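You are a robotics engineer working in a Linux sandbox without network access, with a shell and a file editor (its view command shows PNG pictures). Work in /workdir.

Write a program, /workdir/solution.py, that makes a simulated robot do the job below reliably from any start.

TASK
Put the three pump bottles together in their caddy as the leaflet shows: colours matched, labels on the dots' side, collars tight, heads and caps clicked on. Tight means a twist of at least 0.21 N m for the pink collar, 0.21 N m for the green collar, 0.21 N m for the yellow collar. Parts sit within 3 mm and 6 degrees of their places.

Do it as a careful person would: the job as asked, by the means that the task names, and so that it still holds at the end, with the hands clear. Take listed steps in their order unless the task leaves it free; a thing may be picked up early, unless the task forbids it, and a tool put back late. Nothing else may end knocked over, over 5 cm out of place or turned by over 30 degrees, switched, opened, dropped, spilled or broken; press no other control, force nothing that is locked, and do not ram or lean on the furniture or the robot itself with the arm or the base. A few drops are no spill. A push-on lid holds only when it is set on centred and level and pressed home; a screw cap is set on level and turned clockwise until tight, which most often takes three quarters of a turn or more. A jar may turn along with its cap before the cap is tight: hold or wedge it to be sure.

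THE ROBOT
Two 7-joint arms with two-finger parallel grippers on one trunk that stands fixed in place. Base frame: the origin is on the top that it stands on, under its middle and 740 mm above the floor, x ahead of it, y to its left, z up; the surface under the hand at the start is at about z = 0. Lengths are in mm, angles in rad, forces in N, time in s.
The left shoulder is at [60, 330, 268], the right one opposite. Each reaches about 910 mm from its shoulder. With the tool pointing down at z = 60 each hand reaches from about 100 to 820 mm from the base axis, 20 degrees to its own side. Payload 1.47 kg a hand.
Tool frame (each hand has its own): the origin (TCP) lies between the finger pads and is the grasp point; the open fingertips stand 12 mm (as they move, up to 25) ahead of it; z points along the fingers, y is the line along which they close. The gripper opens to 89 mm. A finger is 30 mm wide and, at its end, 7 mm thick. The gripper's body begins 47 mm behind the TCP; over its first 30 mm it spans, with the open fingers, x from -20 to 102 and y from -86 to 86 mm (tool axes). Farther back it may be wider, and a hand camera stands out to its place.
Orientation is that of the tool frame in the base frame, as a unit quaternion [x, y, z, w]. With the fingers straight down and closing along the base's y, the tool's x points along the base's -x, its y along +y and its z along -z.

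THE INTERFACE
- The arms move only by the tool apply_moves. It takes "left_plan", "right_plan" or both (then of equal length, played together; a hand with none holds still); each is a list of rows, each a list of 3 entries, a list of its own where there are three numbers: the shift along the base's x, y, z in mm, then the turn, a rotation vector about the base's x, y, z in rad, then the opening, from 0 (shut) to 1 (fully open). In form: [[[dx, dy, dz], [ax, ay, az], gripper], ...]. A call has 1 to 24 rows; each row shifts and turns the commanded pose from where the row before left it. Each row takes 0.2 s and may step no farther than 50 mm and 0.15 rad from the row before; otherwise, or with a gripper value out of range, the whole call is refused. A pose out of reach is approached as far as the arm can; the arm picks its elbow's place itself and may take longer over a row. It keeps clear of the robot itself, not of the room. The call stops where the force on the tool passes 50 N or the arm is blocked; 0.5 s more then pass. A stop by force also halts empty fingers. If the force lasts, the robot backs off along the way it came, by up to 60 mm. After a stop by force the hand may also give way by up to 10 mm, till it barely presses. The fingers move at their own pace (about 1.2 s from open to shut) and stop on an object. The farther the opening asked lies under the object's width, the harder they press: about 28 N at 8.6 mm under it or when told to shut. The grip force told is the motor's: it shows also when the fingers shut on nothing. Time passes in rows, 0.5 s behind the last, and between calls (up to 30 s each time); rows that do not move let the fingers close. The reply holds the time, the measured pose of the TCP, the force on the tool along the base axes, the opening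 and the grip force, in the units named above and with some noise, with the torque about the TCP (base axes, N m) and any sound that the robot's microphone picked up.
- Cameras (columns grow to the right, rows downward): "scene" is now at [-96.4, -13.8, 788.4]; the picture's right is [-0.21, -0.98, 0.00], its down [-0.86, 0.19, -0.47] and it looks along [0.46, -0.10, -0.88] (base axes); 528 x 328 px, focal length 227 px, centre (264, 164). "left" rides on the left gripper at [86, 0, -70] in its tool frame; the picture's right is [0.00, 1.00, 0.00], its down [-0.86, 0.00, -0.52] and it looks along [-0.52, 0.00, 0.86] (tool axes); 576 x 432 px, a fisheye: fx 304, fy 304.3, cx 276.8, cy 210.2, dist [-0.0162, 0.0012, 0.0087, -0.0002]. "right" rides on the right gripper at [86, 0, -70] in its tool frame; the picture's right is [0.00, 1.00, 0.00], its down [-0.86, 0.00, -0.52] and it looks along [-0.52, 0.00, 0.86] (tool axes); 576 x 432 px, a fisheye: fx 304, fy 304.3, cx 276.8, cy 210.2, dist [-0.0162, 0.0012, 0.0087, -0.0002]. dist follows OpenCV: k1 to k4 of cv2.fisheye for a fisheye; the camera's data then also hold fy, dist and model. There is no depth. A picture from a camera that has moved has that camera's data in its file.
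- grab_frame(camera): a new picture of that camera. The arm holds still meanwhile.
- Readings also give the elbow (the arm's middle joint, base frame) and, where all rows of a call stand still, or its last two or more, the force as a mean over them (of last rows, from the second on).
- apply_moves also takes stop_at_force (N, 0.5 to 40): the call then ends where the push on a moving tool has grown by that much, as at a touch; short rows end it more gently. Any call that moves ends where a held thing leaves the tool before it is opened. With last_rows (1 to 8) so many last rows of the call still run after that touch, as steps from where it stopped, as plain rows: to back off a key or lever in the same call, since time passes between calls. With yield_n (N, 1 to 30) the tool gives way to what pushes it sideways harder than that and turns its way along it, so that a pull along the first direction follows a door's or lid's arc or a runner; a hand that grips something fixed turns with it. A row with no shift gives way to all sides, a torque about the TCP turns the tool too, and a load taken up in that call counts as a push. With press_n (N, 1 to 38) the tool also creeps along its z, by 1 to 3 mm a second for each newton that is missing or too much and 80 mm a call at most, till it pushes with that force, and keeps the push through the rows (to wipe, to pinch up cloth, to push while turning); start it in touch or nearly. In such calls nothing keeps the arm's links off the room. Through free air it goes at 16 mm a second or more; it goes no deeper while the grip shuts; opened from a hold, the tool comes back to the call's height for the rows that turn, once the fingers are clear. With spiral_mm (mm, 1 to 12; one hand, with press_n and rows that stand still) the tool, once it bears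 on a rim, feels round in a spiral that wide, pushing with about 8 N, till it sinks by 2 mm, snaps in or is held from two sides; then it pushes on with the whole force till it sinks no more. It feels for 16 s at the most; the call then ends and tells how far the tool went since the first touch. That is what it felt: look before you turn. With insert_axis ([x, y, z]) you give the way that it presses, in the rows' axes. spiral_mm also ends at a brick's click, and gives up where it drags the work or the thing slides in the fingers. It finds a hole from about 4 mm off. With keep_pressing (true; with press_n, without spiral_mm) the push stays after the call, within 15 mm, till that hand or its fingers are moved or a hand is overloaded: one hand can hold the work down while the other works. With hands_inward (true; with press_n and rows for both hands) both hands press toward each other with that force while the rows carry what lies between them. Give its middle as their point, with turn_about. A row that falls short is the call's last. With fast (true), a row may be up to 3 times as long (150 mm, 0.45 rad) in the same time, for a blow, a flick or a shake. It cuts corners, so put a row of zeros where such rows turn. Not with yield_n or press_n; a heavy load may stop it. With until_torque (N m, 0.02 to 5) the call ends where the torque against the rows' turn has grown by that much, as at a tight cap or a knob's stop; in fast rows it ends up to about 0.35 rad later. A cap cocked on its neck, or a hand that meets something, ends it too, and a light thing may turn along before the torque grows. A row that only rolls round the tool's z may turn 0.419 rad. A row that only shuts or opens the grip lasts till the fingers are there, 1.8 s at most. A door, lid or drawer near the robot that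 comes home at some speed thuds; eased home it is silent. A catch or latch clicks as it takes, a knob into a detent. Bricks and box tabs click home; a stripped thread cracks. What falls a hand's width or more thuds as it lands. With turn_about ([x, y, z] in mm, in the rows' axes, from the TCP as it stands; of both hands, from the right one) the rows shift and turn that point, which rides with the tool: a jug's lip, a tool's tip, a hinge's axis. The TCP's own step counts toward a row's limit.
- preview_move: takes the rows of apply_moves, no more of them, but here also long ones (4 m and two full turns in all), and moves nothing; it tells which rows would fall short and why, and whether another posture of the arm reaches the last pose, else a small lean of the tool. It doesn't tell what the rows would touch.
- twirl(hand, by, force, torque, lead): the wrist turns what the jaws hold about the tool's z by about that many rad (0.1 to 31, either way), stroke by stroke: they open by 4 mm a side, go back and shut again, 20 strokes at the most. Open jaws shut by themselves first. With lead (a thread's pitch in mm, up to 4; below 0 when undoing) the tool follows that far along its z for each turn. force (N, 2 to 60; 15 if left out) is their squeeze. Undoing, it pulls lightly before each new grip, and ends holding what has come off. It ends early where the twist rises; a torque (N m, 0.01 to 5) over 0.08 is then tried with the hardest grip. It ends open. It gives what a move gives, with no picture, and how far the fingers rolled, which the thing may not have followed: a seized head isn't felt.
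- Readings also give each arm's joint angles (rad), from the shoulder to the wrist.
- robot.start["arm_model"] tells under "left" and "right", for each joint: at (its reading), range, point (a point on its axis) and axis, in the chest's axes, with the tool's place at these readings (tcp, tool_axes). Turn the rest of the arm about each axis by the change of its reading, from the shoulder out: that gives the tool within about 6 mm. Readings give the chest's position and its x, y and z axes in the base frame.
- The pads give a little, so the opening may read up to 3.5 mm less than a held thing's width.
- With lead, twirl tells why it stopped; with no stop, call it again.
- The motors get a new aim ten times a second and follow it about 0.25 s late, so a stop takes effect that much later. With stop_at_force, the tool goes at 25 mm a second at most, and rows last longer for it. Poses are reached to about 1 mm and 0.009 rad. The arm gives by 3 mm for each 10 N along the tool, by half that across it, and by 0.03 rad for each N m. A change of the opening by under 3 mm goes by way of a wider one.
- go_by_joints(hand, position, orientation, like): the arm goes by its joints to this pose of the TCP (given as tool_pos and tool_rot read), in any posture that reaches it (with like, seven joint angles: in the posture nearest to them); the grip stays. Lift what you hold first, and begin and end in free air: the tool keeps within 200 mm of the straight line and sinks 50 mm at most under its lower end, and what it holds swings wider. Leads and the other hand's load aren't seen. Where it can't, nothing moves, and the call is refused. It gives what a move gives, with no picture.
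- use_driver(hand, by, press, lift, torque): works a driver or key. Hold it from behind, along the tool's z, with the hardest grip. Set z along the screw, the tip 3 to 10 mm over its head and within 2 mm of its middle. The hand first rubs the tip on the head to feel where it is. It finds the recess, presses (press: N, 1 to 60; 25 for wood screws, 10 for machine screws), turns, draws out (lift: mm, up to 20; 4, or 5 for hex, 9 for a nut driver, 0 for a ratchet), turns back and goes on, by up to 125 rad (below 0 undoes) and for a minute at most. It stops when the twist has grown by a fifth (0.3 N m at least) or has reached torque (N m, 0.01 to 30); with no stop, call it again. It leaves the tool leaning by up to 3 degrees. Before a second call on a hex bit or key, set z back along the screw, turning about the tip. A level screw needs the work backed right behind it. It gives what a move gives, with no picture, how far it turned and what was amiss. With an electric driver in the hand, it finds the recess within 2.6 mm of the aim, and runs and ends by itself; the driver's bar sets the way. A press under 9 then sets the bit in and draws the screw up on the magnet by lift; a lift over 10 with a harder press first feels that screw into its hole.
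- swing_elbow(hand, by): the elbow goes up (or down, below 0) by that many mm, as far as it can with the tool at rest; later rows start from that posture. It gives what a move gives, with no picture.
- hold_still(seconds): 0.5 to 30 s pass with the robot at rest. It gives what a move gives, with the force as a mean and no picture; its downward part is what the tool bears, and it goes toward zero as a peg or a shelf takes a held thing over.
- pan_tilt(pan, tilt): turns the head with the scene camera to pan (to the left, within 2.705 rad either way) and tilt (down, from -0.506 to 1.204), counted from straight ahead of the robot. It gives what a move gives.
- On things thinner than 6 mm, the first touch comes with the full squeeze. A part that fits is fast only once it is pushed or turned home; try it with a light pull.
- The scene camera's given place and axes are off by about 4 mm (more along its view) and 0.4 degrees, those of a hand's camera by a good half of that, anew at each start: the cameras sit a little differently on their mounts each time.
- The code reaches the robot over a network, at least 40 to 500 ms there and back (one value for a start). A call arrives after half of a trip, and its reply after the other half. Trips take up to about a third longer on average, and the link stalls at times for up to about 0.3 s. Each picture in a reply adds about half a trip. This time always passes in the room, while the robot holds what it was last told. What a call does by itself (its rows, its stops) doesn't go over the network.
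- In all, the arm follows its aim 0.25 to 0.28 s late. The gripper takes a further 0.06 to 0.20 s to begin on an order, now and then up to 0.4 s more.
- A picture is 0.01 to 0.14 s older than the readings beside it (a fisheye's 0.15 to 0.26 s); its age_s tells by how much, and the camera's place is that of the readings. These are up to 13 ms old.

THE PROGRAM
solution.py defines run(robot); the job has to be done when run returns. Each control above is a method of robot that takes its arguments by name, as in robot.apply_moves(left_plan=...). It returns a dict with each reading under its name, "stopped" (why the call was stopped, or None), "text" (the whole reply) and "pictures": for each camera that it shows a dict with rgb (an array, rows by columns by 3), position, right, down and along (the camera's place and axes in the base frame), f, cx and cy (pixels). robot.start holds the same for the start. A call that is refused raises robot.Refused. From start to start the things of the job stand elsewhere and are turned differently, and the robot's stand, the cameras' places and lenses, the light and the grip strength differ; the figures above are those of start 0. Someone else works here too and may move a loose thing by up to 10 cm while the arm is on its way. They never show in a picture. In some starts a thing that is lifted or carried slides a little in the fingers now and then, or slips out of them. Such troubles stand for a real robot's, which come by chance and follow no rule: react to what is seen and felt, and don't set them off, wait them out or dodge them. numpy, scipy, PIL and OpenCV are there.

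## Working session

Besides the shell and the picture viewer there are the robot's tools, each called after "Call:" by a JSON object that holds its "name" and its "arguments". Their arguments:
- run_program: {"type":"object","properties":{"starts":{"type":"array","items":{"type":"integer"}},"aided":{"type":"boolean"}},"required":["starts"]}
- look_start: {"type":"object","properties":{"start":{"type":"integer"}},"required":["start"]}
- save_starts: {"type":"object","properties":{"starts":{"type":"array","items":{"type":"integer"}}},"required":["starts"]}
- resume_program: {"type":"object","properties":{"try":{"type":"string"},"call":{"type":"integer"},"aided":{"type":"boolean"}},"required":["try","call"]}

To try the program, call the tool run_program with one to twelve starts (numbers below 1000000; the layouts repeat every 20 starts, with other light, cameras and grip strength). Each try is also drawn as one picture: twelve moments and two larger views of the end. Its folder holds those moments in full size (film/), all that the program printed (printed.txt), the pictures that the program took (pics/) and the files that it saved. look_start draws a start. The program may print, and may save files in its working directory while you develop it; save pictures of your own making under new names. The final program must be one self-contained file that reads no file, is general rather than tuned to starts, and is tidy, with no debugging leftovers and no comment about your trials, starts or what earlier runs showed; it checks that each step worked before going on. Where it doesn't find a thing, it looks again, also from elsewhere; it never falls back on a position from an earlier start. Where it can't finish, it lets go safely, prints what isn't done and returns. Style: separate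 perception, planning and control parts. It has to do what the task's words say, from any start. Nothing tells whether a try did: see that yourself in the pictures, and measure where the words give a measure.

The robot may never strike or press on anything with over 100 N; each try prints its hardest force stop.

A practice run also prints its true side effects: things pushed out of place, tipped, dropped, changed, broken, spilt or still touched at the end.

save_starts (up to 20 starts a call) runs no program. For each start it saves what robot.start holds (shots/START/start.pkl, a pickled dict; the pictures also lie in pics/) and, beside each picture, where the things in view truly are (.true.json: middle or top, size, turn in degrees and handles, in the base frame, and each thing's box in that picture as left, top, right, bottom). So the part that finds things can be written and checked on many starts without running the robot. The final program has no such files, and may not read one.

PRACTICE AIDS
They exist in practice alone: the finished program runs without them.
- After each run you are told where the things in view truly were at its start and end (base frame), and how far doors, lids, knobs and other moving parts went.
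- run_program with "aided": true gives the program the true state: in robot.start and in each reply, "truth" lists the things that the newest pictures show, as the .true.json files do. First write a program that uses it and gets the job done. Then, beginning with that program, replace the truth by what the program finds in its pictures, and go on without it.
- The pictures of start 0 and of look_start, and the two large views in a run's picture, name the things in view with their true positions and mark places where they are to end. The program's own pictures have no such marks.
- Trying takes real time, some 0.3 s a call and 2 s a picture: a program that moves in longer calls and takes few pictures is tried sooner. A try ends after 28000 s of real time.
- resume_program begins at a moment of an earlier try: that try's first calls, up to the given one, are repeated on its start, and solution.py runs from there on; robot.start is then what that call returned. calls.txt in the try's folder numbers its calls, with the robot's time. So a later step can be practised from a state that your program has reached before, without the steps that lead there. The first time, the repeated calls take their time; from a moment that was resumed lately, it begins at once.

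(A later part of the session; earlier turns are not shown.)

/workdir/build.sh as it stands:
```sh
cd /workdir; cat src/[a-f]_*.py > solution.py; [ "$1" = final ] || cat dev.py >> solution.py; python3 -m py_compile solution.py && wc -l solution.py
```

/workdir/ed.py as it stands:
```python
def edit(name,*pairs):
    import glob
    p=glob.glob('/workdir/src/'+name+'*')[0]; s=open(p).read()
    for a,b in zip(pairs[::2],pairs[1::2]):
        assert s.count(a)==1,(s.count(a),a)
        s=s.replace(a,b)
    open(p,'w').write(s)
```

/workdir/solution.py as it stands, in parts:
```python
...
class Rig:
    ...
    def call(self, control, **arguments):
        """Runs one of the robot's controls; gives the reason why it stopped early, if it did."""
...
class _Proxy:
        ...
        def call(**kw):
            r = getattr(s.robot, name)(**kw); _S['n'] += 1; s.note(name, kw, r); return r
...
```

Call:
{"name": "run_program", "arguments": {"starts": [15,100,104,112], "aided": true}}

```text
start 15: the program ran to its end; ended at 7 s after 5 calls; force stops 0; side effects: none; picture: runs/011_start15/film.png
truly, at the start (base frame, mm): bottle caddy middle [395.0, 0.0, 20.0], turned -90.0 degrees; pink bottle middle [128.0, 426.0, 53.0], turned -38.0 degrees; pink pump middle [463.0, -360.0, 83.0], turned -90.0 degrees; green bottle middle [641.0, 333.0, 53.0], turned -74.0 degrees; green pump middle [463.0, -220.0, 83.0], turned -90.0 degrees; yellow bottle middle [488.0, 320.0, 61.0], turned 162.0 degrees; yellow pump middle [463.0, -290.0, 83.0], turned -90.0 degrees; pink collar middle [183.0, -349.0, 9.0], turned 71.0 degrees; pink pump head middle [208.0, -62.0, 8.0], turned 161.0 degrees; pink travel cap middle [218.0, 120.0, 32.0], turned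 -92.0 degrees; green collar middle [422.0, -445.0, 9.0], turned -82.0 degrees; green pump head middle [385.0, -187.0, 16.0], turned -101.0 degrees; green travel cap middle [473.0, 120.0, 32.0], turned 104.0 degrees; yellow collar middle [291.0, -49.0, 9.0], turned -139.0 degrees; yellow pump head middle [222.0, -130.0, 8.0], turned 138.0 degrees; yellow travel cap middle [299.0, 114.0, 32.0], turned 19.0 degrees
truly, at the end (base frame, mm): bottle caddy middle [395.0, 0.0, 20.0], turned -90.0 degrees; pink bottle middle [128.0, 426.0, 53.0], turned -38.0 degrees; pink pump middle [463.0, -360.0, 83.0], turned -90.0 degrees; green bottle middle [641.0, 333.0, 53.0], turned -74.0 degrees; green pump middle [463.0, -220.0, 83.0], turned -90.0 degrees; yellow bottle middle [488.0, 320.0, 61.0], turned 162.0 degrees; yellow pump middle [463.0, -290.0, 83.0], turned -90.0 degrees; pink collar middle [183.0, -349.0, 9.0], turned 71.0 degrees; pink pump head middle [208.0, -62.0, 8.0], turned 161.0 degrees; pink travel cap middle [218.0, 120.0, 32.0], turned -92.0 degrees; green collar middle [422.0, -445.0, 9.0], turned -82.0 degrees; green pump head middle [385.0, -187.0, 16.0], turned -101.0 degrees; green travel cap middle [473.0, 120.0, 32.0], turned 104.0 degrees; yellow collar middle [291.0, -49.0, 9.0], turned -139.0 degrees; yellow pump head middle [222.0, -130.0, 8.0], turned 138.0 degrees; yellow travel cap middle [299.0, 114.0, 32.0], turned 19.0 degrees
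ime() - t
                                 ~^^^^^^^^^^^^^^^
  File "solution.py", line 2076, in survey
    self.photograph_table()
    ~~~~~~~~~~~~~~~~~~~~~^^
  File "solution.py", line 2070, in photograph_table
    self.rig.photo(hand)
    ~~~~~~~~~~~~~~^^^^^^
  File "solution.py", line 1775, in photo
    blocks = finger_blocks(self.width(each)) + (HAND_BODY + HAND_CAMERA) * (each != hand)
                           ~~~~~~~~~~^^^^^^
  File "solution.py", line 1720, in width
    return self.reading[f"{hand}_grip_width"]
           ~~~~~~~~~~~~^^^^^^^^^^^^^^^^^^^^^^
KeyError: 'left_grip_width'

start 100: the program ran to its end; ended at 7 s after 5 calls; force stops 0; side effects: none; picture: runs/011_start100/film.png
truly, at the start (base frame, mm): bottle caddy middle [344.0, -35.0, 20.0], turned -179.0 degrees; pink bottle middle [353.0, 59.0, 61.0], turned -163.0 degrees; pink pump middle [448.0, -461.0, 83.0], turned -90.0 degrees; green bottle middle [605.0, 148.0, 53.0], turned 63.0 degrees; green pump middle [449.0, -321.0, 83.0], turned -90.0 degrees; yellow bottle middle [390.0, 182.0, 61.0], turned -113.0 degrees; yellow pump middle [448.0, -391.0, 83.0], turned -90.0 degrees; pink collar middle [422.0, -208.0, 9.0], turned -14.0 degrees; pink pump head middle [568.0, -396.0, 8.0], turned -151.0 degrees; pink travel cap middle [192.0, 303.0, 32.0], turned -38.0 degrees; green collar middle [436.0, -268.0, 17.0], turned 33.0 degrees; green pump head middle [152.0, -468.0, 8.0], turned -163.0 degrees; green travel cap middle [528.0, 141.0, 32.0], turned -129.0 degrees; yellow collar middle [325.0, -123.0, 9.0], turned 24.0 degrees; yellow pump head middle [330.0, -202.0, 8.0], turned 178.0 degrees; yellow travel cap middle [412.0, 374.0, 32.0], turned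 88.0 degrees
truly, at the end (base frame, mm): bottle caddy middle [344.0, -35.0, 20.0], turned -179.0 degrees; pink bottle middle [353.0, 59.0, 61.0], turned -163.0 degrees; pink pump middle [448.0, -461.0, 83.0], turned -90.0 degrees; green bottle middle [605.0, 148.0, 53.0], turned 63.0 degrees; green pump middle [449.0, -321.0, 83.0], turned -90.0 degrees; yellow bottle middle [390.0, 182.0, 61.0], turned -113.0 degrees; yellow pump middle [448.0, -391.0, 83.0], turned -90.0 degrees; pink collar middle [422.0, -208.0, 9.0], turned -14.0 degrees; pink pump head middle [568.0, -396.0, 8.0], turned -151.0 degrees; pink travel cap middle [192.0, 303.0, 32.0], turned -38.0 degrees; green collar middle [436.0, -268.0, 17.0], turned 33.0 degrees; green pump head middle [152.0, -468.0, 8.0], turned -163.0 degrees; green travel cap middle [528.0, 141.0, 32.0], turned -129.0 degrees; yellow collar middle [325.0, -123.0, 9.0], turned 24.0 degrees; yellow pump head middle [330.0, -202.0, 8.0], turned 178.0 degrees; yellow travel cap middle [412.0, 374.0, 32.0], turned 88.0 degrees
ime() - t
                                 ~^^^^^^^^^^^^^^^
  File "solution.py", line 2076, in survey
    self.photograph_table()
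    ~~~~~~~~~~~~~~~~~~~~~^^
  File "solution.py", line 2070, in photograph_table
    self.rig.photo(hand)
    ~~~~~~~~~~~~~~^^^^^^
  File "solution.py", line 1775, in photo
    blocks = finger_blocks(self.width(each)) + (HAND_BODY + HAND_CAMERA) * (each != hand)
                           ~~~~~~~~~~^^^^^^
  File "solution.py", line 1720, in width
    return self.reading[f"{hand}_grip_width"]
           ~~~~~~~~~~~~^^^^^^^^^^^^^^^^^^^^^^
KeyError: 'left_grip_width'

start 104: the program ran to its end; ended at 11 s after 5 calls; force stops 0; side effects: none; picture: runs/011_start104/film.png
truly, at the start (base frame, mm): bottle caddy middle [350.0, -21.0, 20.0], turned -133.0 degrees; pink bottle middle [608.0, 368.0, 53.0], turned -87.0 degrees; pink pump middle [463.0, -360.0, 83.0], turned -90.0 degrees; green bottle middle [169.0, 270.0, 23.0], turned -75.0 degrees; green pump middle [463.0, -220.0, 83.0], turned -90.0 degrees; yellow bottle middle [183.0, 144.0, 53.0], turned -179.0 degrees; yellow pump middle [463.0, -290.0, 83.0], turned -90.0 degrees; pink collar middle [518.0, -333.0, 9.0], turned -53.0 degrees; pink pump head middle [436.0, -453.0, 8.0], turned -141.0 degrees; pink travel cap middle [280.0, 389.0, 40.0], turned -3.0 degrees; green collar middle [176.0, -213.0, 9.0], turned -56.0 degrees; green pump head middle [487.0, -25.0, 8.0], turned 3.0 degrees; green travel cap middle [421.0, 141.0, 32.0], turned 45.0 degrees; yellow collar middle [342.0, -189.0, 17.0], turned 103.0 degrees; yellow pump head middle [391.0, -248.0, 16.0], turned 80.0 degrees; yellow travel cap middle [370.0, 426.0, 40.0], turned -61.0 degrees
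truly, at the end (base frame, mm): bottle caddy middle [350.0, -21.0, 20.0], turned -133.0 degrees; pink bottle middle [608.0, 368.0, 53.0], turned -87.0 degrees; pink pump middle [463.0, -360.0, 83.0], turned -90.0 degrees; green bottle middle [169.0, 270.0, 23.0], turned -75.0 degrees; green pump middle [463.0, -220.0, 83.0], turned -90.0 degrees; yellow bottle middle [183.0, 144.0, 53.0], turned -179.0 degrees; yellow pump middle [463.0, -290.0, 83.0], turned -90.0 degrees; pink collar middle [518.0, -333.0, 9.0], turned -53.0 degrees; pink pump head middle [436.0, -453.0, 8.0], turned -141.0 degrees; pink travel cap middle [280.0, 389.0, 40.0], turned -3.0 degrees; green collar middle [176.0, -213.0, 9.0], turned -56.0 degrees; green pump head middle [487.0, -25.0, 8.0], turned 3.0 degrees; green travel cap middle [421.0, 141.0, 32.0], turned 45.0 degrees; yellow collar middle [342.0, -189.0, 17.0], turned 103.0 degrees; yellow pump head middle [391.0, -248.0, 16.0], turned 80.0 degrees; yellow travel cap middle [370.0, 426.0, 40.0], turned -61.0 degrees
ime() - t
                                 ~^^^^^^^^^^^^^^^
  File "solution.py", line 2076, in survey
    self.photograph_table()
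    ~~~~~~~~~~~~~~~~~~~~~^^
  File "solution.py", line 2070, in photograph_table
    self.rig.photo(hand)
    ~~~~~~~~~~~~~~^^^^^^
  File "solution.py", line 1775, in photo
    blocks = finger_blocks(self.width(each)) + (HAND_BODY + HAND_CAMERA) * (each != hand)
                           ~~~~~~~~~~^^^^^^
  File "solution.py", line 1720, in width
    return self.reading[f"{hand}_grip_width"]
           ~~~~~~~~~~~~^^^^^^^^^^^^^^^^^^^^^^
KeyError: 'left_grip_width'

start 112: the program ran to its end; ended at 12 s after 5 calls; force stops 0; side effects: none; picture: runs/011_start112/film.png
truly, at the start (base frame, mm): bottle caddy middle [387.0, -8.0, 20.0], turned -86.0 degrees; pink bottle middle [204.0, 432.0, 53.0], turned 33.0 degrees; pink pump middle [463.0, -360.0, 83.0], turned -90.0 degrees; green bottle middle [357.0, 208.0, 61.0], turned -69.0 degrees; green pump middle [463.0, -220.0, 83.0], turned -90.0 degrees; yellow bottle middle [425.0, 124.0, 51.0], turned 56.0 degrees; yellow pump middle [463.0, -290.0, 83.0], turned -90.0 degrees; pink collar middle [210.0, -422.0, 9.0], turned 13.0 degrees; pink pump head middle [414.0, -360.0, 16.0], turned -179.0 degrees; pink travel cap middle [377.0, 484.0, 32.0], turned 70.0 degrees; green collar middle [243.0, -96.0, 9.0], turned 81.0 degrees; green pump head middle [255.0, -211.0, 16.0], turned -132.0 degrees; green travel cap middle [267.0, 133.0, 32.0], turned -56.0 degrees; yellow collar middle [469.0, -39.0, 9.0], turned -61.0 degrees; yellow pump head middle [536.0, -287.0, 8.0], turned 115.0 degrees; yellow travel cap middle [219.0, 29.0, 32.0], turned -83.0 degrees
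truly, at the end (base frame, mm): bottle caddy middle [387.0, -8.0, 20.0], turned -86.0 degrees; pink bottle middle [204.0, 432.0, 53.0], turned 33.0 degrees; pink pump middle [463.0, -360.0, 83.0], turned -90.0 degrees; green bottle middle [357.0, 208.0, 61.0], turned -69.0 degrees; green pump middle [463.0, -220.0, 83.0], turned -90.0 degrees; yellow bottle middle [425.0, 124.0, 51.0], turned 56.0 degrees; yellow pump middle [463.0, -290.0, 83.0], turned -90.0 degrees; pink collar middle [210.0, -422.0, 9.0], turned 13.0 degrees; pink pump head middle [414.0, -360.0, 16.0], turned -179.0 degrees; pink travel cap middle [377.0, 484.0, 32.0], turned 70.0 degrees; green collar middle [243.0, -96.0, 9.0], turned 81.0 degrees; green pump head middle [255.0, -211.0, 16.0], turned -132.0 degrees; green travel cap middle [267.0, 133.0, 32.0], turned -56.0 degrees; yellow collar middle [469.0, -39.0, 9.0], turned -61.0 degrees; yellow pump head middle [536.0, -287.0, 8.0], turned 115.0 degrees; yellow travel cap middle [219.0, 29.0, 32.0], turned -83.0 degrees
ime() - t
                                 ~^^^^^^^^^^^^^^^
  File "solution.py", line 2076, in survey
    self.photograph_table()
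    ~~~~~~~~~~~~~~~~~~~~~^^
  File "solution.py", line 2070, in photograph_table
    self.rig.photo(hand)
    ~~~~~~~~~~~~~~^^^^^^
  File "solution.py", line 1775, in photo
    blocks = finger_blocks(self.width(each)) + (HAND_BODY + HAND_CAMERA) * (each != hand)
                           ~~~~~~~~~~^^^^^^
  File "solution.py", line 1720, in width
    return self.reading[f"{hand}_grip_width"]
           ~~~~~~~~~~~~^^^^^^^^^^^^^^^^^^^^^^
KeyError: 'left_grip_width'
```

```bash
cd /workdir && python3 - <<'E'
from ed import edit
edit('e_','''        self.call("grab_frame", camera=hand)
''','''        picture = self.robot.grab_frame(camera=hand)["pictures"][hand]
''','self.reading["pictures"][hand], Solid','picture, Solid')
E
rm -rf runs/011_*; sh build.sh; python3 -m pyflakes solution.py 2>&1 | head
```

```text
2288 solution.py
python3.13: No module named pyflakes
```

Call:
{"name": "run_program", "arguments": {"starts": [100], "aided": true}}

```text
start 100: the program ran to its end; ended at 485 s after 280 calls; force stops 0; side effects: hw bottle yellow is still touched; picture: runs/012_start100/film.png
truly, at the start (base frame, mm): bottle caddy middle [344.0, -35.0, 20.0], turned -179.0 degrees; pink bottle middle [353.0, 59.0, 61.0], turned -163.0 degrees; pink pump middle [448.0, -461.0, 83.0], turned -90.0 degrees; green bottle middle [605.0, 148.0, 53.0], turned 63.0 degrees; green pump middle [449.0, -321.0, 83.0], turned -90.0 degrees; yellow bottle middle [390.0, 182.0, 61.0], turned -113.0 degrees; yellow pump middle [448.0, -391.0, 83.0], turned -90.0 degrees; pink collar middle [422.0, -208.0, 9.0], turned -14.0 degrees; pink pump head middle [568.0, -396.0, 8.0], turned -151.0 degrees; pink travel cap middle [192.0, 303.0, 32.0], turned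 -38.0 degrees; green collar middle [436.0, -268.0, 17.0], turned 33.0 degrees; green pump head middle [152.0, -468.0, 8.0], turned -163.0 degrees; green travel cap middle [528.0, 141.0, 32.0], turned -129.0 degrees; yellow collar middle [325.0, -123.0, 9.0], turned 24.0 degrees; yellow pump head middle [330.0, -202.0, 8.0], turned 178.0 degrees; yellow travel cap middle [412.0, 374.0, 32.0], turned 88.0 degrees
truly, at the end (base frame, mm): bottle caddy middle [344.0, -35.0, 20.0], turned -179.0 degrees; pink bottle middle [419.0, -33.0, 63.0], turned -178.0 degrees; pink pump middle [448.0, -461.0, 83.0], turned -90.0 degrees; green bottle middle [343.0, -35.0, 63.0], turned -179.0 degrees; green pump middle [449.0, -321.0, 83.0], turned -90.0 degrees; yellow bottle middle [254.0, 42.0, 78.0], turned -107.0 degrees; yellow pump middle [448.0, -391.0, 83.0], turned -90.0 degrees; pink collar middle [422.0, -208.0, 9.0], turned -14.0 degrees; pink pump head middle [568.0, -396.0, 8.0], turned -151.0 degrees; pink travel cap middle [192.0, 303.0, 32.0], turned -38.0 degrees; green collar middle [436.0, -268.0, 17.0], turned 33.0 degrees; green pump head middle [152.0, -468.0, 8.0], turned -163.0 degrees; green travel cap middle [528.0, 141.0, 32.0], turned -129.0 degrees; yellow collar middle [325.0, -123.0, 9.0], turned 24.0 degrees; yellow pump head middle [330.0, -202.0, 8.0], turned 178.0 degrees; yellow travel cap middle [412.0, 374.0, 32.0], turned 88.0 degrees
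yellow bottle: it slipped out of the fingers
          self.rig.tool(load.hand), load.part, load.grasp)
  File "solution.py", line 1587, in delivery
    spots = self.free_spots(part)
  File "solution.py", line 1558, in free_spots
    costs = (norm((grid - part.middle)[:, :2]) / 250 + np.maximum(110 - room, 0) / 15
                          ^^^^^^^^^^^
  File "solution.py", line 329, in middle
    return to_outer(self.pose, self.shape.middle)
  File "solution.py", line 49, in to_outer
    return np.asarray(points) @ pose[:3, :3].T + pose[:3, 3]
                                ~~~~^^^^^^^^
TypeError: 'NoneType' object is not subscriptable
```

```bash
cd /workdir; ls runs/012_start100; head -70 runs/012_start100/log.txt | cut -c1-200
```

```text
calls.log
calls.txt
film
film.png
log.txt
pics
printed.txt
solution.py
0s #83 orient_caddy 0.74 
0s #83 survey 
   caddy err[ 0.9  0.6 -0.6] tilt 0+0 yaw+0 leaflet True boards 2 rack True (18s cpu)
0s #89 update pink bottle q0.76 lead0.01 since0 err[ 1.  -0.1  0.1] tilt 0+0 yaw-90 
0s #95 update pink bottle q0.82 lead0.28 since0 err[ 1.1 -0.  -0. ] tilt 0+0 yaw+90 
0s #103 update pink bottle q0.85 lead0.34 since0 err[ 1.  -0.  -0.1] tilt 0+0 yaw-0 
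0s #111 update pink bottle q0.86 lead0.40 since0 err[ 1.  -0.1 -0.1] tilt 0+0 yaw-0 
0s #119 update pink bottle q0.87 lead1.01 since0 err[ 1.  -0.1 -0.1] tilt 0+0 yaw-0 
0s #119 grasp pink bottle left tilt0>seat open60 
223s #128 pick w46.1 err[ 1.  -0.4  0.4] tilt 0+0 yaw-0 
0s #132 fit_hold v35 slid=False d[-0.   0.   0.1] [ 0.4 -0.3 -0. ] err[ 0.9 -0.4 -0.2] tilt 0+0 yaw+0 
0s #135 fit_hold v36 slid=False d[ 0.  -0.   0.1] [ 0.  -0.1  0.1] err[ 0.6 -0.9 -0.6] tilt 0+0 yaw+0 
0s #135   follow caddy q0.68 d[-0.4 -0.3] err[ 0.6  0.2 -0.7] tilt 0+0 yaw+0
244s #143   feel 6.0 touch h-0.2 off [-0.  -1.2] 
0s #147   follow caddy q0.63 d[0.3 0. ] err[ 0.8  0.2 -0.7] tilt 0+0 yaw+0
0s #147 seat_error [1.9 0.7 0.2] 
0s #147 install pink bottle seated=True err[ 0.9  0.  -0.8] tilt 0+0 yaw-1
 (10s cpu)
0s #153 update green bottle q0.89 lead0.08 since0 err[ 0.5 -0.7 -0.1] tilt 0+0 yaw+0 
0s #161 update green bottle q0.86 lead0.71 since0 err[ 0.5 -0.6 -0.1] tilt 0+0 yaw+0 
0s #161 grasp green bottle left tilt15>seat open60 
294s #171 pick w46.3 err[ 0.9 -0.3 -0.1] tilt 1-1 yaw+0 
0s #176 fit_hold v43 slid=False d[-0.2  0.4  0.1] [-0.4  0.5  0. ] err[ 1.6 -1.  -0.6] tilt 0+0 yaw+0 
0s #179 fit_hold v44 slid=False d[ 0.1  0.1 -0. ] [-0.1  0.  -0.2] err[ 1.1 -0.8 -0.8] tilt 0+1 yaw+1 
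0s #179   follow caddy q0.80 d[ 0.2 -0.1] err[ 1.   0.1 -0.9] tilt 0+0 yaw+0
319s #188   feel 6.0 touch h-0.3 off [-0.7 -1.4] 
0s #192   follow caddy q0.72 d[-0.2 -0.1] err[ 0.8  0.1 -0.9] tilt 0+0 yaw+0
0s #192 seat_error [1.2 0.8 0.1] 
0s #192 install green bottle seated=True err[ 1.7  0.  -0.9] tilt 0+0 yaw+0
 (6s cpu)
0s #200 update yellow bottle q0.76 lead0.37 since0 err[ 0.9 -0.6 -0.1] tilt 0+0 yaw+0 
0s #208 update yellow bottle q0.78 lead0.39 since0 err[ 0.9 -0.7 -0.1] tilt 0+0 yaw+0 
0s #216 update yellow bottle q0.83 lead0.89 since0 err[ 0.9 -0.7 -0.1] tilt 0+0 yaw-0 
0s #216 grasp yellow bottle left tilt0>seat open60 
398s #233 pick w46.1 err[ 1.2 -0.4 -0.4] tilt 0+0 yaw-0 
402s #234 PRINT yellow bottle: it slipped out of the fingers
0s #243 update yellow bottle q0.83 lead0.22 since53 err[ 0.7 -0.2 -0.1] tilt 78-1 
0s #252 update yellow bottle q0.79 lead0.15 since53 err[ 1.1 -0.8  0. ] tilt 78-0 
0s #260 update yellow bottle q0.80 lead0.30 since53 err[ 0.8 -0.9 -0.1] tilt 78-0 
0s #268 update yellow bottle q0.83 lead0.75 since53 err[ 0.8 -0.9 -0.2] tilt 78-0 
0s #268 grasp yellow bottle left tilt25>52 open60 
485s #280 pick w46.1 err[ 0.8 -0.6 -0.8] tilt 78-0 
485s #280 Traceback (most recent call last):
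  File "solution.py", line 2284, in run
    try: _run(_Proxy(robot))
         ~~~~^^^^^^^^^^^^^^^
  File "solution.py", line 2195, in run
    job.assemble()
    ~~~~~~~~~~~~^^
  File "solution.py", line 2181, in assemble
    self.install(parts[kind, colour])
    ~~~~~~~~~~~~^^^^^^^^^^^^^^^^^^^^^
  File "solution.py", line 2254, in g
    t = time.process_time(); r = f(self, *a, **k); out = text(self, r, *a); t = time.process_time() - t
                                 ~^^^^^^^^^^^^^^^
  File "solution.py", line 2160, in install
    hands.set_down(hands.deliver())
                   ~~~~~~~~~~~~~^^
  File "solution.py", line 1929, in deliver
    delivery = self.planner.delivery(self.planner.workspace(load.hand), self.rig.joints(load.hand),
                                     self.rig.tool(load.hand), load.part, load.grasp)
  File "solution.py", line 1587, in delivery
    spots = self.free_spots(part)
  File "solution.py", line 1558, in free_spots
    costs = (norm((grid - part.middle)[:, :2]) / 250 + np.maximum(110 - room, 0) / 15
                          ^^^^^^^^^^^
  File "solution.py", line 329, in middle
    return to_outer(self.pose, self.shape.middle)
  File "solution.py", line 49, in to_outer
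    return np.asarray(points) @ pose[:3, :3].T + pose[:3, 3]
```

```bash
cd /workdir && ls runs/012_start100/pics | head -4;  ls runs/012_start100/pics | wc -l; sed -n '122,147p;228,237p' runs/012_start100/calls.log | cut -c1-230
```

```text
000_left.json
000_left.png
000_right.json
000_right.png
130
163 280.9 go_by l   [551.5, 175.2, 344.2] y-3.61 t0.00 F [0.8, -0.8, 0.4] M [0.01, -0.03, 0.01] w 88.7  
164 283.0 apply l 6x[  26.7  -13.9 -201.2]  [579.2, 162.0, 144.0] y-3.61 t0.26 F [0.0, 0.8, 0.5] M [0.01, 0.0, 0.0] w 60.1  
165 284.0 apply l 1x[0. 0. 0.]  [579.2, 162.0, 144.2] y-3.61 t0.26 F [0.0, 0.6, -0.8] M [0.01, 0.07, 0.02] w 60.1  
167 285.7 apply l 2x[-1.3 -0.7 -1.2]  [577.8, 160.9, 141.9] y-3.61 t0.26 F [-0.5, -0.6, -0.3] M [0.0, -0.03, -0.03] w 60.1  
168 289.3 apply l 14x[ 16.2  -7.6 -66.1] {'stop_at_force': 7.0} [593.5, 152.3, 76.8] y-3.62 t0.26 F [0.0, -0.2, 0.5] M [0.02, 0.0, -0.05] w 60.1  
169 290.4 apply l 2x[ 1.1  0.7 -3.5]  [594.4, 153.1, 73.9] y-3.61 t0.26 F [-0.1, 0.7, 0.0] M [-0.01, 0.0, 0.02] w 60.1  
170 292.6 apply l 1x[0. 0. 0.]  [594.4, 153.1, 74.2] y-3.61 t0.27 F [0.1, -1.0, 0.0] M [0.02, 0.0, 0.01] w 46.3  
171 293.7 apply l 1x[ 0.  0. 35.]  [594.0, 152.4, 109.2] y-3.61 t0.26 F [-0.5, -0.9, -0.9] M [0.0, 0.02, 0.03] w 46.3  held [ 5.4  0.2 23.4] 1
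172 299.4 apply l 24x[-249.7 -198.    56.3]  [344.4, -48.1, 163.3] y-1.54 t0.26 F [0.1, -0.1, -0.1] M [0.01, -0.02, -0.02] w 46.3  held [ 5.2 -0.1 23.5] 0
173 300.6 apply l 2x[  0.   0. -31.]  [343.5, -46.6, 134.3] y-1.54 t0.26 F [0.2, 0.6, -0.1] M [0.0, -0.04, 0.0] w 46.3  held [ 5.7 -0.2 23.6] 0
174 301.9 apply l 3x[  0.5 -28.2   0. ]  [344.7, -73.6, 133.9] y-1.54 t0.26 F [1.1, 0.5, 0.3] M [0.01, 0.03, 0.0] w 46.3  held [ 5.8 -0.4 23.2] 0
175 302.9 apply l 1x[0. 0. 0.]  [344.6, -73.7, 133.7] y-1.54 t0.26 F [-0.5, -0.5, 0.0] M [-0.02, -0.01, 0.02] w 46.3  held [ 5.9 -0.2 23. ] 0
177 304.4 apply l 2x[-1.2 26.9  0.5]  [343.2, -48.1, 133.5] y-1.54 t0.26 F [1.1, -0.3, 0.3] M [-0.03, -0.01, 0.02] w 46.3  held [ 5.4  0.1 22.7] 0
178 305.4 apply l 1x[0. 0. 0.]  [343.2, -48.4, 133.5] y-1.54 t0.26 F [-0.1, -0.4, -0.9] M [0.0, 0.01, 0.01] w 46.3  held [ 5.7  0.1 22.8] 0
180 306.8 apply l 1x[0.9 3.1 0. ]  [344.6, -43.7, 134.2] y-1.54 t0.26 F [0.1, -0.1, -0.5] M [-0.04, 0.02, 0.0] w 46.3  held [ 5.  -0.  23.2] 1
181 308.3 apply l 4x[ -0.5  -1.6 -17.7] {'stop_at_force': 6.0} [345.4, -43.9, 116.0] y-1.55 t0.26 F [0.8, -0.5, -0.7] M [-0.02, 0.05, 0.05] w 46.3  held [ 5.2  0.1 23.1] 0
182 309.5 apply l 2x[-1.3 -1.4  0.5]  [343.1, -44.7, 116.8] y-1.54 t0.26 F [0.4, 0.1, -0.4] M [0.02, -0.03, -0.01] w 46.3  held [ 5.1  0.3 22.8] 0
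183 310.7 apply l 2x[ 1.  -0.6 -0.3]  [344.1, -46.2, 116.5] y-1.54 t0.26 F [-0.2, -0.3, -1.2] M [0.01, 0.03, -0.02] w 46.3  held [ 5.2  0.3 23.7] 0
184 311.8 apply l 2x[ 0.   0.9 -0. ]  [344.6, -44.7, 117.1] y-1.54 t0.26 F [-0.4, 0.4, -0.8] M [-0.01, 0.04, -0.01] w 46.3  held [ 6.   0.  23.4] 1
185 313.0 apply l 2x[-0.5 -0.6 -0.6]  [344.6, -44.6, 115.8] y-1.54 t0.26 F [-1.3, -0.1, -0.2] M [0.02, -0.03, -0.01] w 46.3  held [ 5.9 -0.2 23.1] 0
186 314.2 apply l 2x[-0.5 -0.7  0.7]  [344.1, -45.8, 116.8] y-1.55 t0.26 F [0.0, -0.1, -0.3] M [-0.02, -0.01, 0.0] w 46.3  held [ 6.1  0.3 23.1] 0
187 315.3 apply l 2x[ 0.   0.5 -0.3]  [343.5, -45.4, 116.6] y-1.54 t0.26 F [-0.5, -0.2, -0.8] M [-0.05, 0.0, 0.01] w 46.3  held [ 5.5  0.1 23.8] 1
188 319.2 apply l 15x[  0.6   0.1 -35.1] {'stop_at_force': 6.0} [343.4, -46.7, 84.0] y-1.54 t0.26 F [0.4, 0.2, 0.4] M [0.04, -0.07, -0.03] w 46.3 {'stopped': 'stopped in row 15 (left hand): FORCE'} held [ 5.9  0.  23.3] 0
189 320.6 apply l 1x[0. 0. 0.]  [343.3, -46.7, 83.9] y-1.54 t0.26 F [0.4, 0.2, 0.5] M [0.02, -0.01, -0.01] w 59.9  held [ 5.9  0.1 23.2] 0
190 321.7 apply l 2x[  1.  -18.4  68.8]  [343.8, -66.0, 155.0] y-1.55 t0.26 F [-0.3, -0.5, 0.3] M [-0.03, -0.01, 0.01] w 59.9  
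191 322.7 apply l 1x[0. 0. 0.]  [344.2, -65.9, 154.7] y-1.54 t0.26 F [-0.6, -0.8, -0.7] M [0.0, 0.02, -0.02] w 59.9  
```

View /workdir/runs/012_start100/film.png

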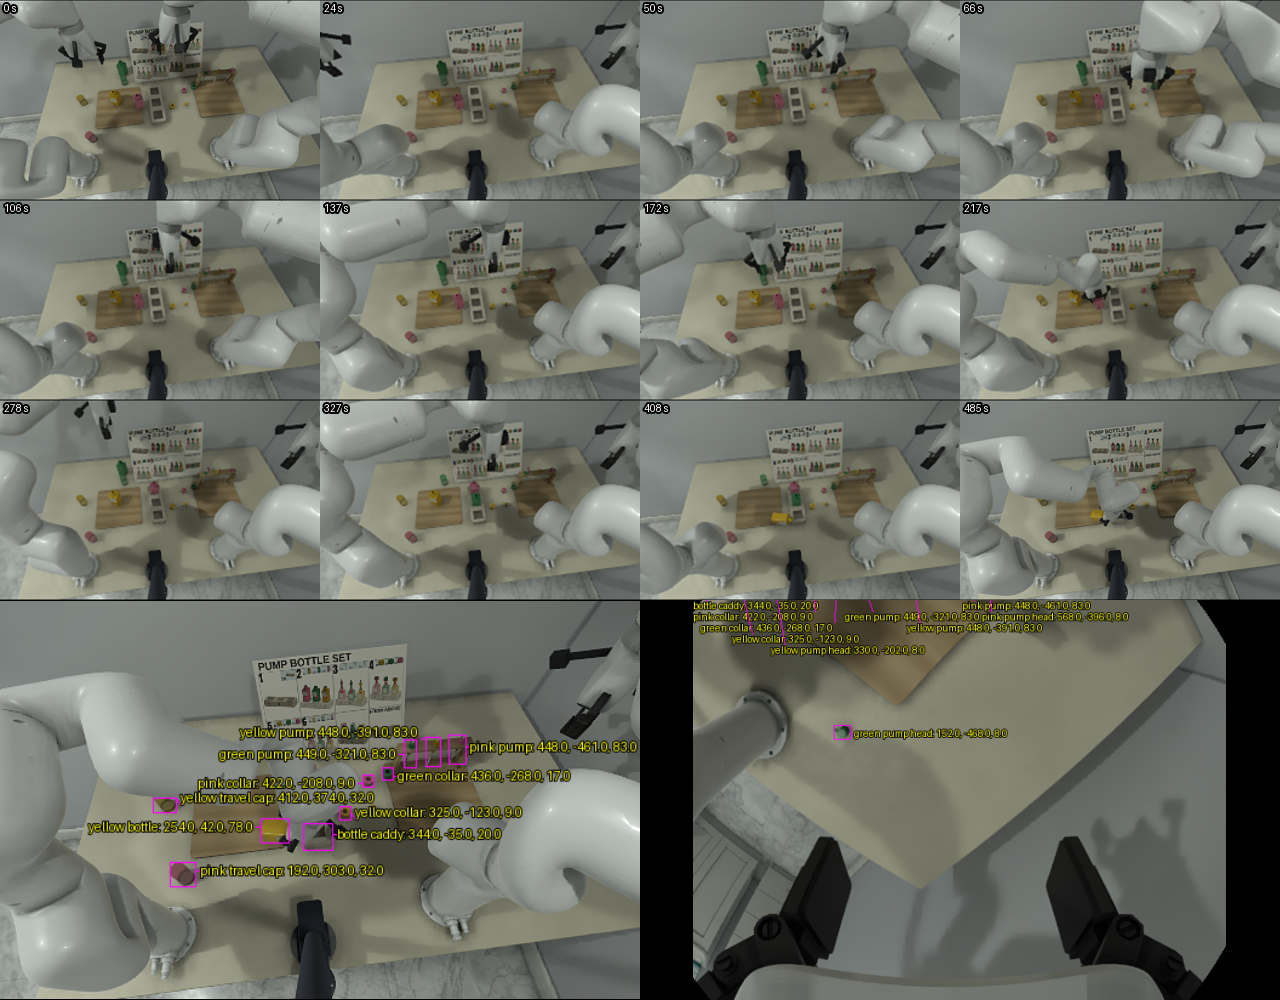

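```bash
cd /workdir && awk '$1>=229 && $1<=236' runs/012_start100/calls.log | cut -c1-330; ls runs/012_start100/pics | grep png | head -8 | tr '\n' ' '; cat runs/012_start100/pics/00[1-9]*left.json | head -c 600; echo; awk '$1>=84 && $1<=119' runs/012_start100/calls.log | cut -c1-100 | grep -v "1x\[0. 0. 0.\]"
```

```text
229 392.5 apply l 2x[-0.8  0.5 -0.1]  [390.0, 181.3, 84.3] y-1.98 t0.01 F [0.4, 0.2, -0.2] M [-0.05, -0.01, 0.0] w 60.1  
230 393.7 apply l 2x[ 0.   0.5 -0.1]  [389.7, 182.4, 84.1] y-1.97 t0.00 F [0.3, -0.5, 0.1] M [-0.03, 0.02, 0.01] w 60.1  
231 394.8 apply l 2x[ 0.3 -0.6  0.1]  [390.7, 181.4, 84.2] y-1.98 t0.01 F [0.3, -0.6, -0.8] M [0.0, -0.02, -0.02] w 60.1  
232 396.9 apply l 1x[0. 0. 0.]  [390.7, 181.4, 84.3] y-1.98 t0.01 F [0.2, -0.3, 0.5] M [0.0, 0.01, 0.03] w 46.1  
233 397.9 apply l 1x[ 0.  0. 35.]  [391.2, 182.0, 118.9] y-1.98 t0.01 F [-0.6, -0.2, -0.2] M [0.02, 0.04, 0.03] w 46.1  held [ 0.  -0.2 22.9] 0
234 401.5 apply l 17x[-122.5 -218.4   17.4]  [275.5, -28.0, 200.2] y-3.08 t0.01 F [-1.2, -1.1, 0.1] M [0.04, -0.05, -0.02] w 0.0 {'stopped': 'stopped in row 15 (left hand): the held thing left the tool'} held [-16.7 -71.9 159.8] 78
235 404.3 apply l 10x[  0.3  -1.  145.7]  [277.2, -29.2, 345.1] y-3.08 t0.01 F [-1.0, -0.3, 0.5] M [-0.01, 0.01, 0.02] w 0.0  
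236 408.1 go_by l   [300.0, 561.3, 345.1] y-3.88 t0.00 F [-0.5, -0.2, 0.6] M [-0.02, -0.06, 0.0] w 0.0  
000_left.png 000_right.png 000_scene.png 006_left.png 010_left.png 013_left.png 017_left.png 021_left.png {"position": [165.5, 128.0, 414.6], "right": [0.1007, 0.9949, 0.0032], "down": [0.8508, -0.0878, 0.5182], "along": [0.5158, -0.0495, -0.8553], "f": 304.0, "cx": 276.8, "cy": 210.2, "fy": 304.3, "dist": [-0.0162, 0.0012, 0.0087, -0.0002], "model": "fisheye", "age_s": 0.18}
84 148.6 apply l 1x[6.5 7.3 4.6]  [352.8, 40.0, 151.3] y-4.71 t0.00 F [0.7, 0.1, 0.5] M [0.02, 0.01,
87 151.3 apply l 3x[ 0.2 80.2 -0.6]  [351.2, 119.6, 152.4] y1.57 t0.01 F [0.5, 0.5, -0.1] M [0.01, -
90 158.3 apply l 16x[ 19.5 -52.8  -1.7]  [371.9, 65.8, 151.7] y-2.75 t0.00 F [-1.0, 0.2, 0.7] M [-0.
93 161.2 apply l 3x[-75.1 -29.6  -1. ]  [296.8, 37.1, 149.7] y-2.74 t0.00 F [0.0, 0.4, 0.5] M [-0.02
96 167.5 apply l 11x[ -0.    0.2 195.7]  [299.0, 38.3, 348.8] y-2.75 t0.00 F [-1.3, 0.1, 0.4] M [-0.
97 172.0 go_by l   [336.8, 51.3, 344.9] y0.39 t0.00 F [-0.1, -0.3, 0.0] M [0.02, 0.03, -0.04] w 88.7
98 174.0 apply l 6x[  -1.5    0.3 -194.1]  [334.8, 52.1, 149.2] y0.39 t0.00 F [0.2, 1.2, 0.3] M [0.0
101 176.7 apply l 3x[74.8 30.2  1.9]  [407.5, 83.9, 152.3] y0.40 t0.00 F [0.0, 0.6, 0.1] M [0.01, 0.
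104 182.9 apply l 11x[ -0.7  -0.1 193.5]  [409.0, 82.6, 346.8] y0.40 t0.00 F [0.6, -0.3, -0.7] M [0.
105 186.7 go_by l   [372.0, 51.6, 344.9] y-3.54 t0.00 F [0.5, 1.2, -0.2] M [0.01, 0.01, -0.01] w 88.
106 188.8 apply l 6x[  -1.1    0.3 -194. ]  [369.1, 50.1, 148.4] y-3.53 t0.00 F [-0.6, 0.8, 0.0] M [
109 191.6 apply l 3x[-71.4  32.6   2.2]  [300.9, 82.8, 152.4] y-3.53 t0.00 F [-0.3, -0.2, -0.2] M [0
112 198.1 apply l 13x[59.3 -5.4 -1.7]  [359.2, 78.5, 151.4] y-1.96 t0.01 F [-1.1, 0.8, 0.3] M [-0.01
115 202.4 apply l 11x[  0.6   0.4 194. ]  [359.7, 80.3, 346.0] y-1.97 t0.00 F [-0.1, 0.8, 0.2] M [0.
116 204.0 go_by l   [331.3, 2.3, 344.7] y-1.96 t0.00 F [0.0, -0.3, 0.4] M [0.02, -0.01, 0.02] w 88.7
117 206.0 apply l 6x[  -1.2    1.  -194. ]  [331.4, 3.4, 153.2] y-1.96 t0.00 F [-0.3, -0.5, 0.7] M [
```

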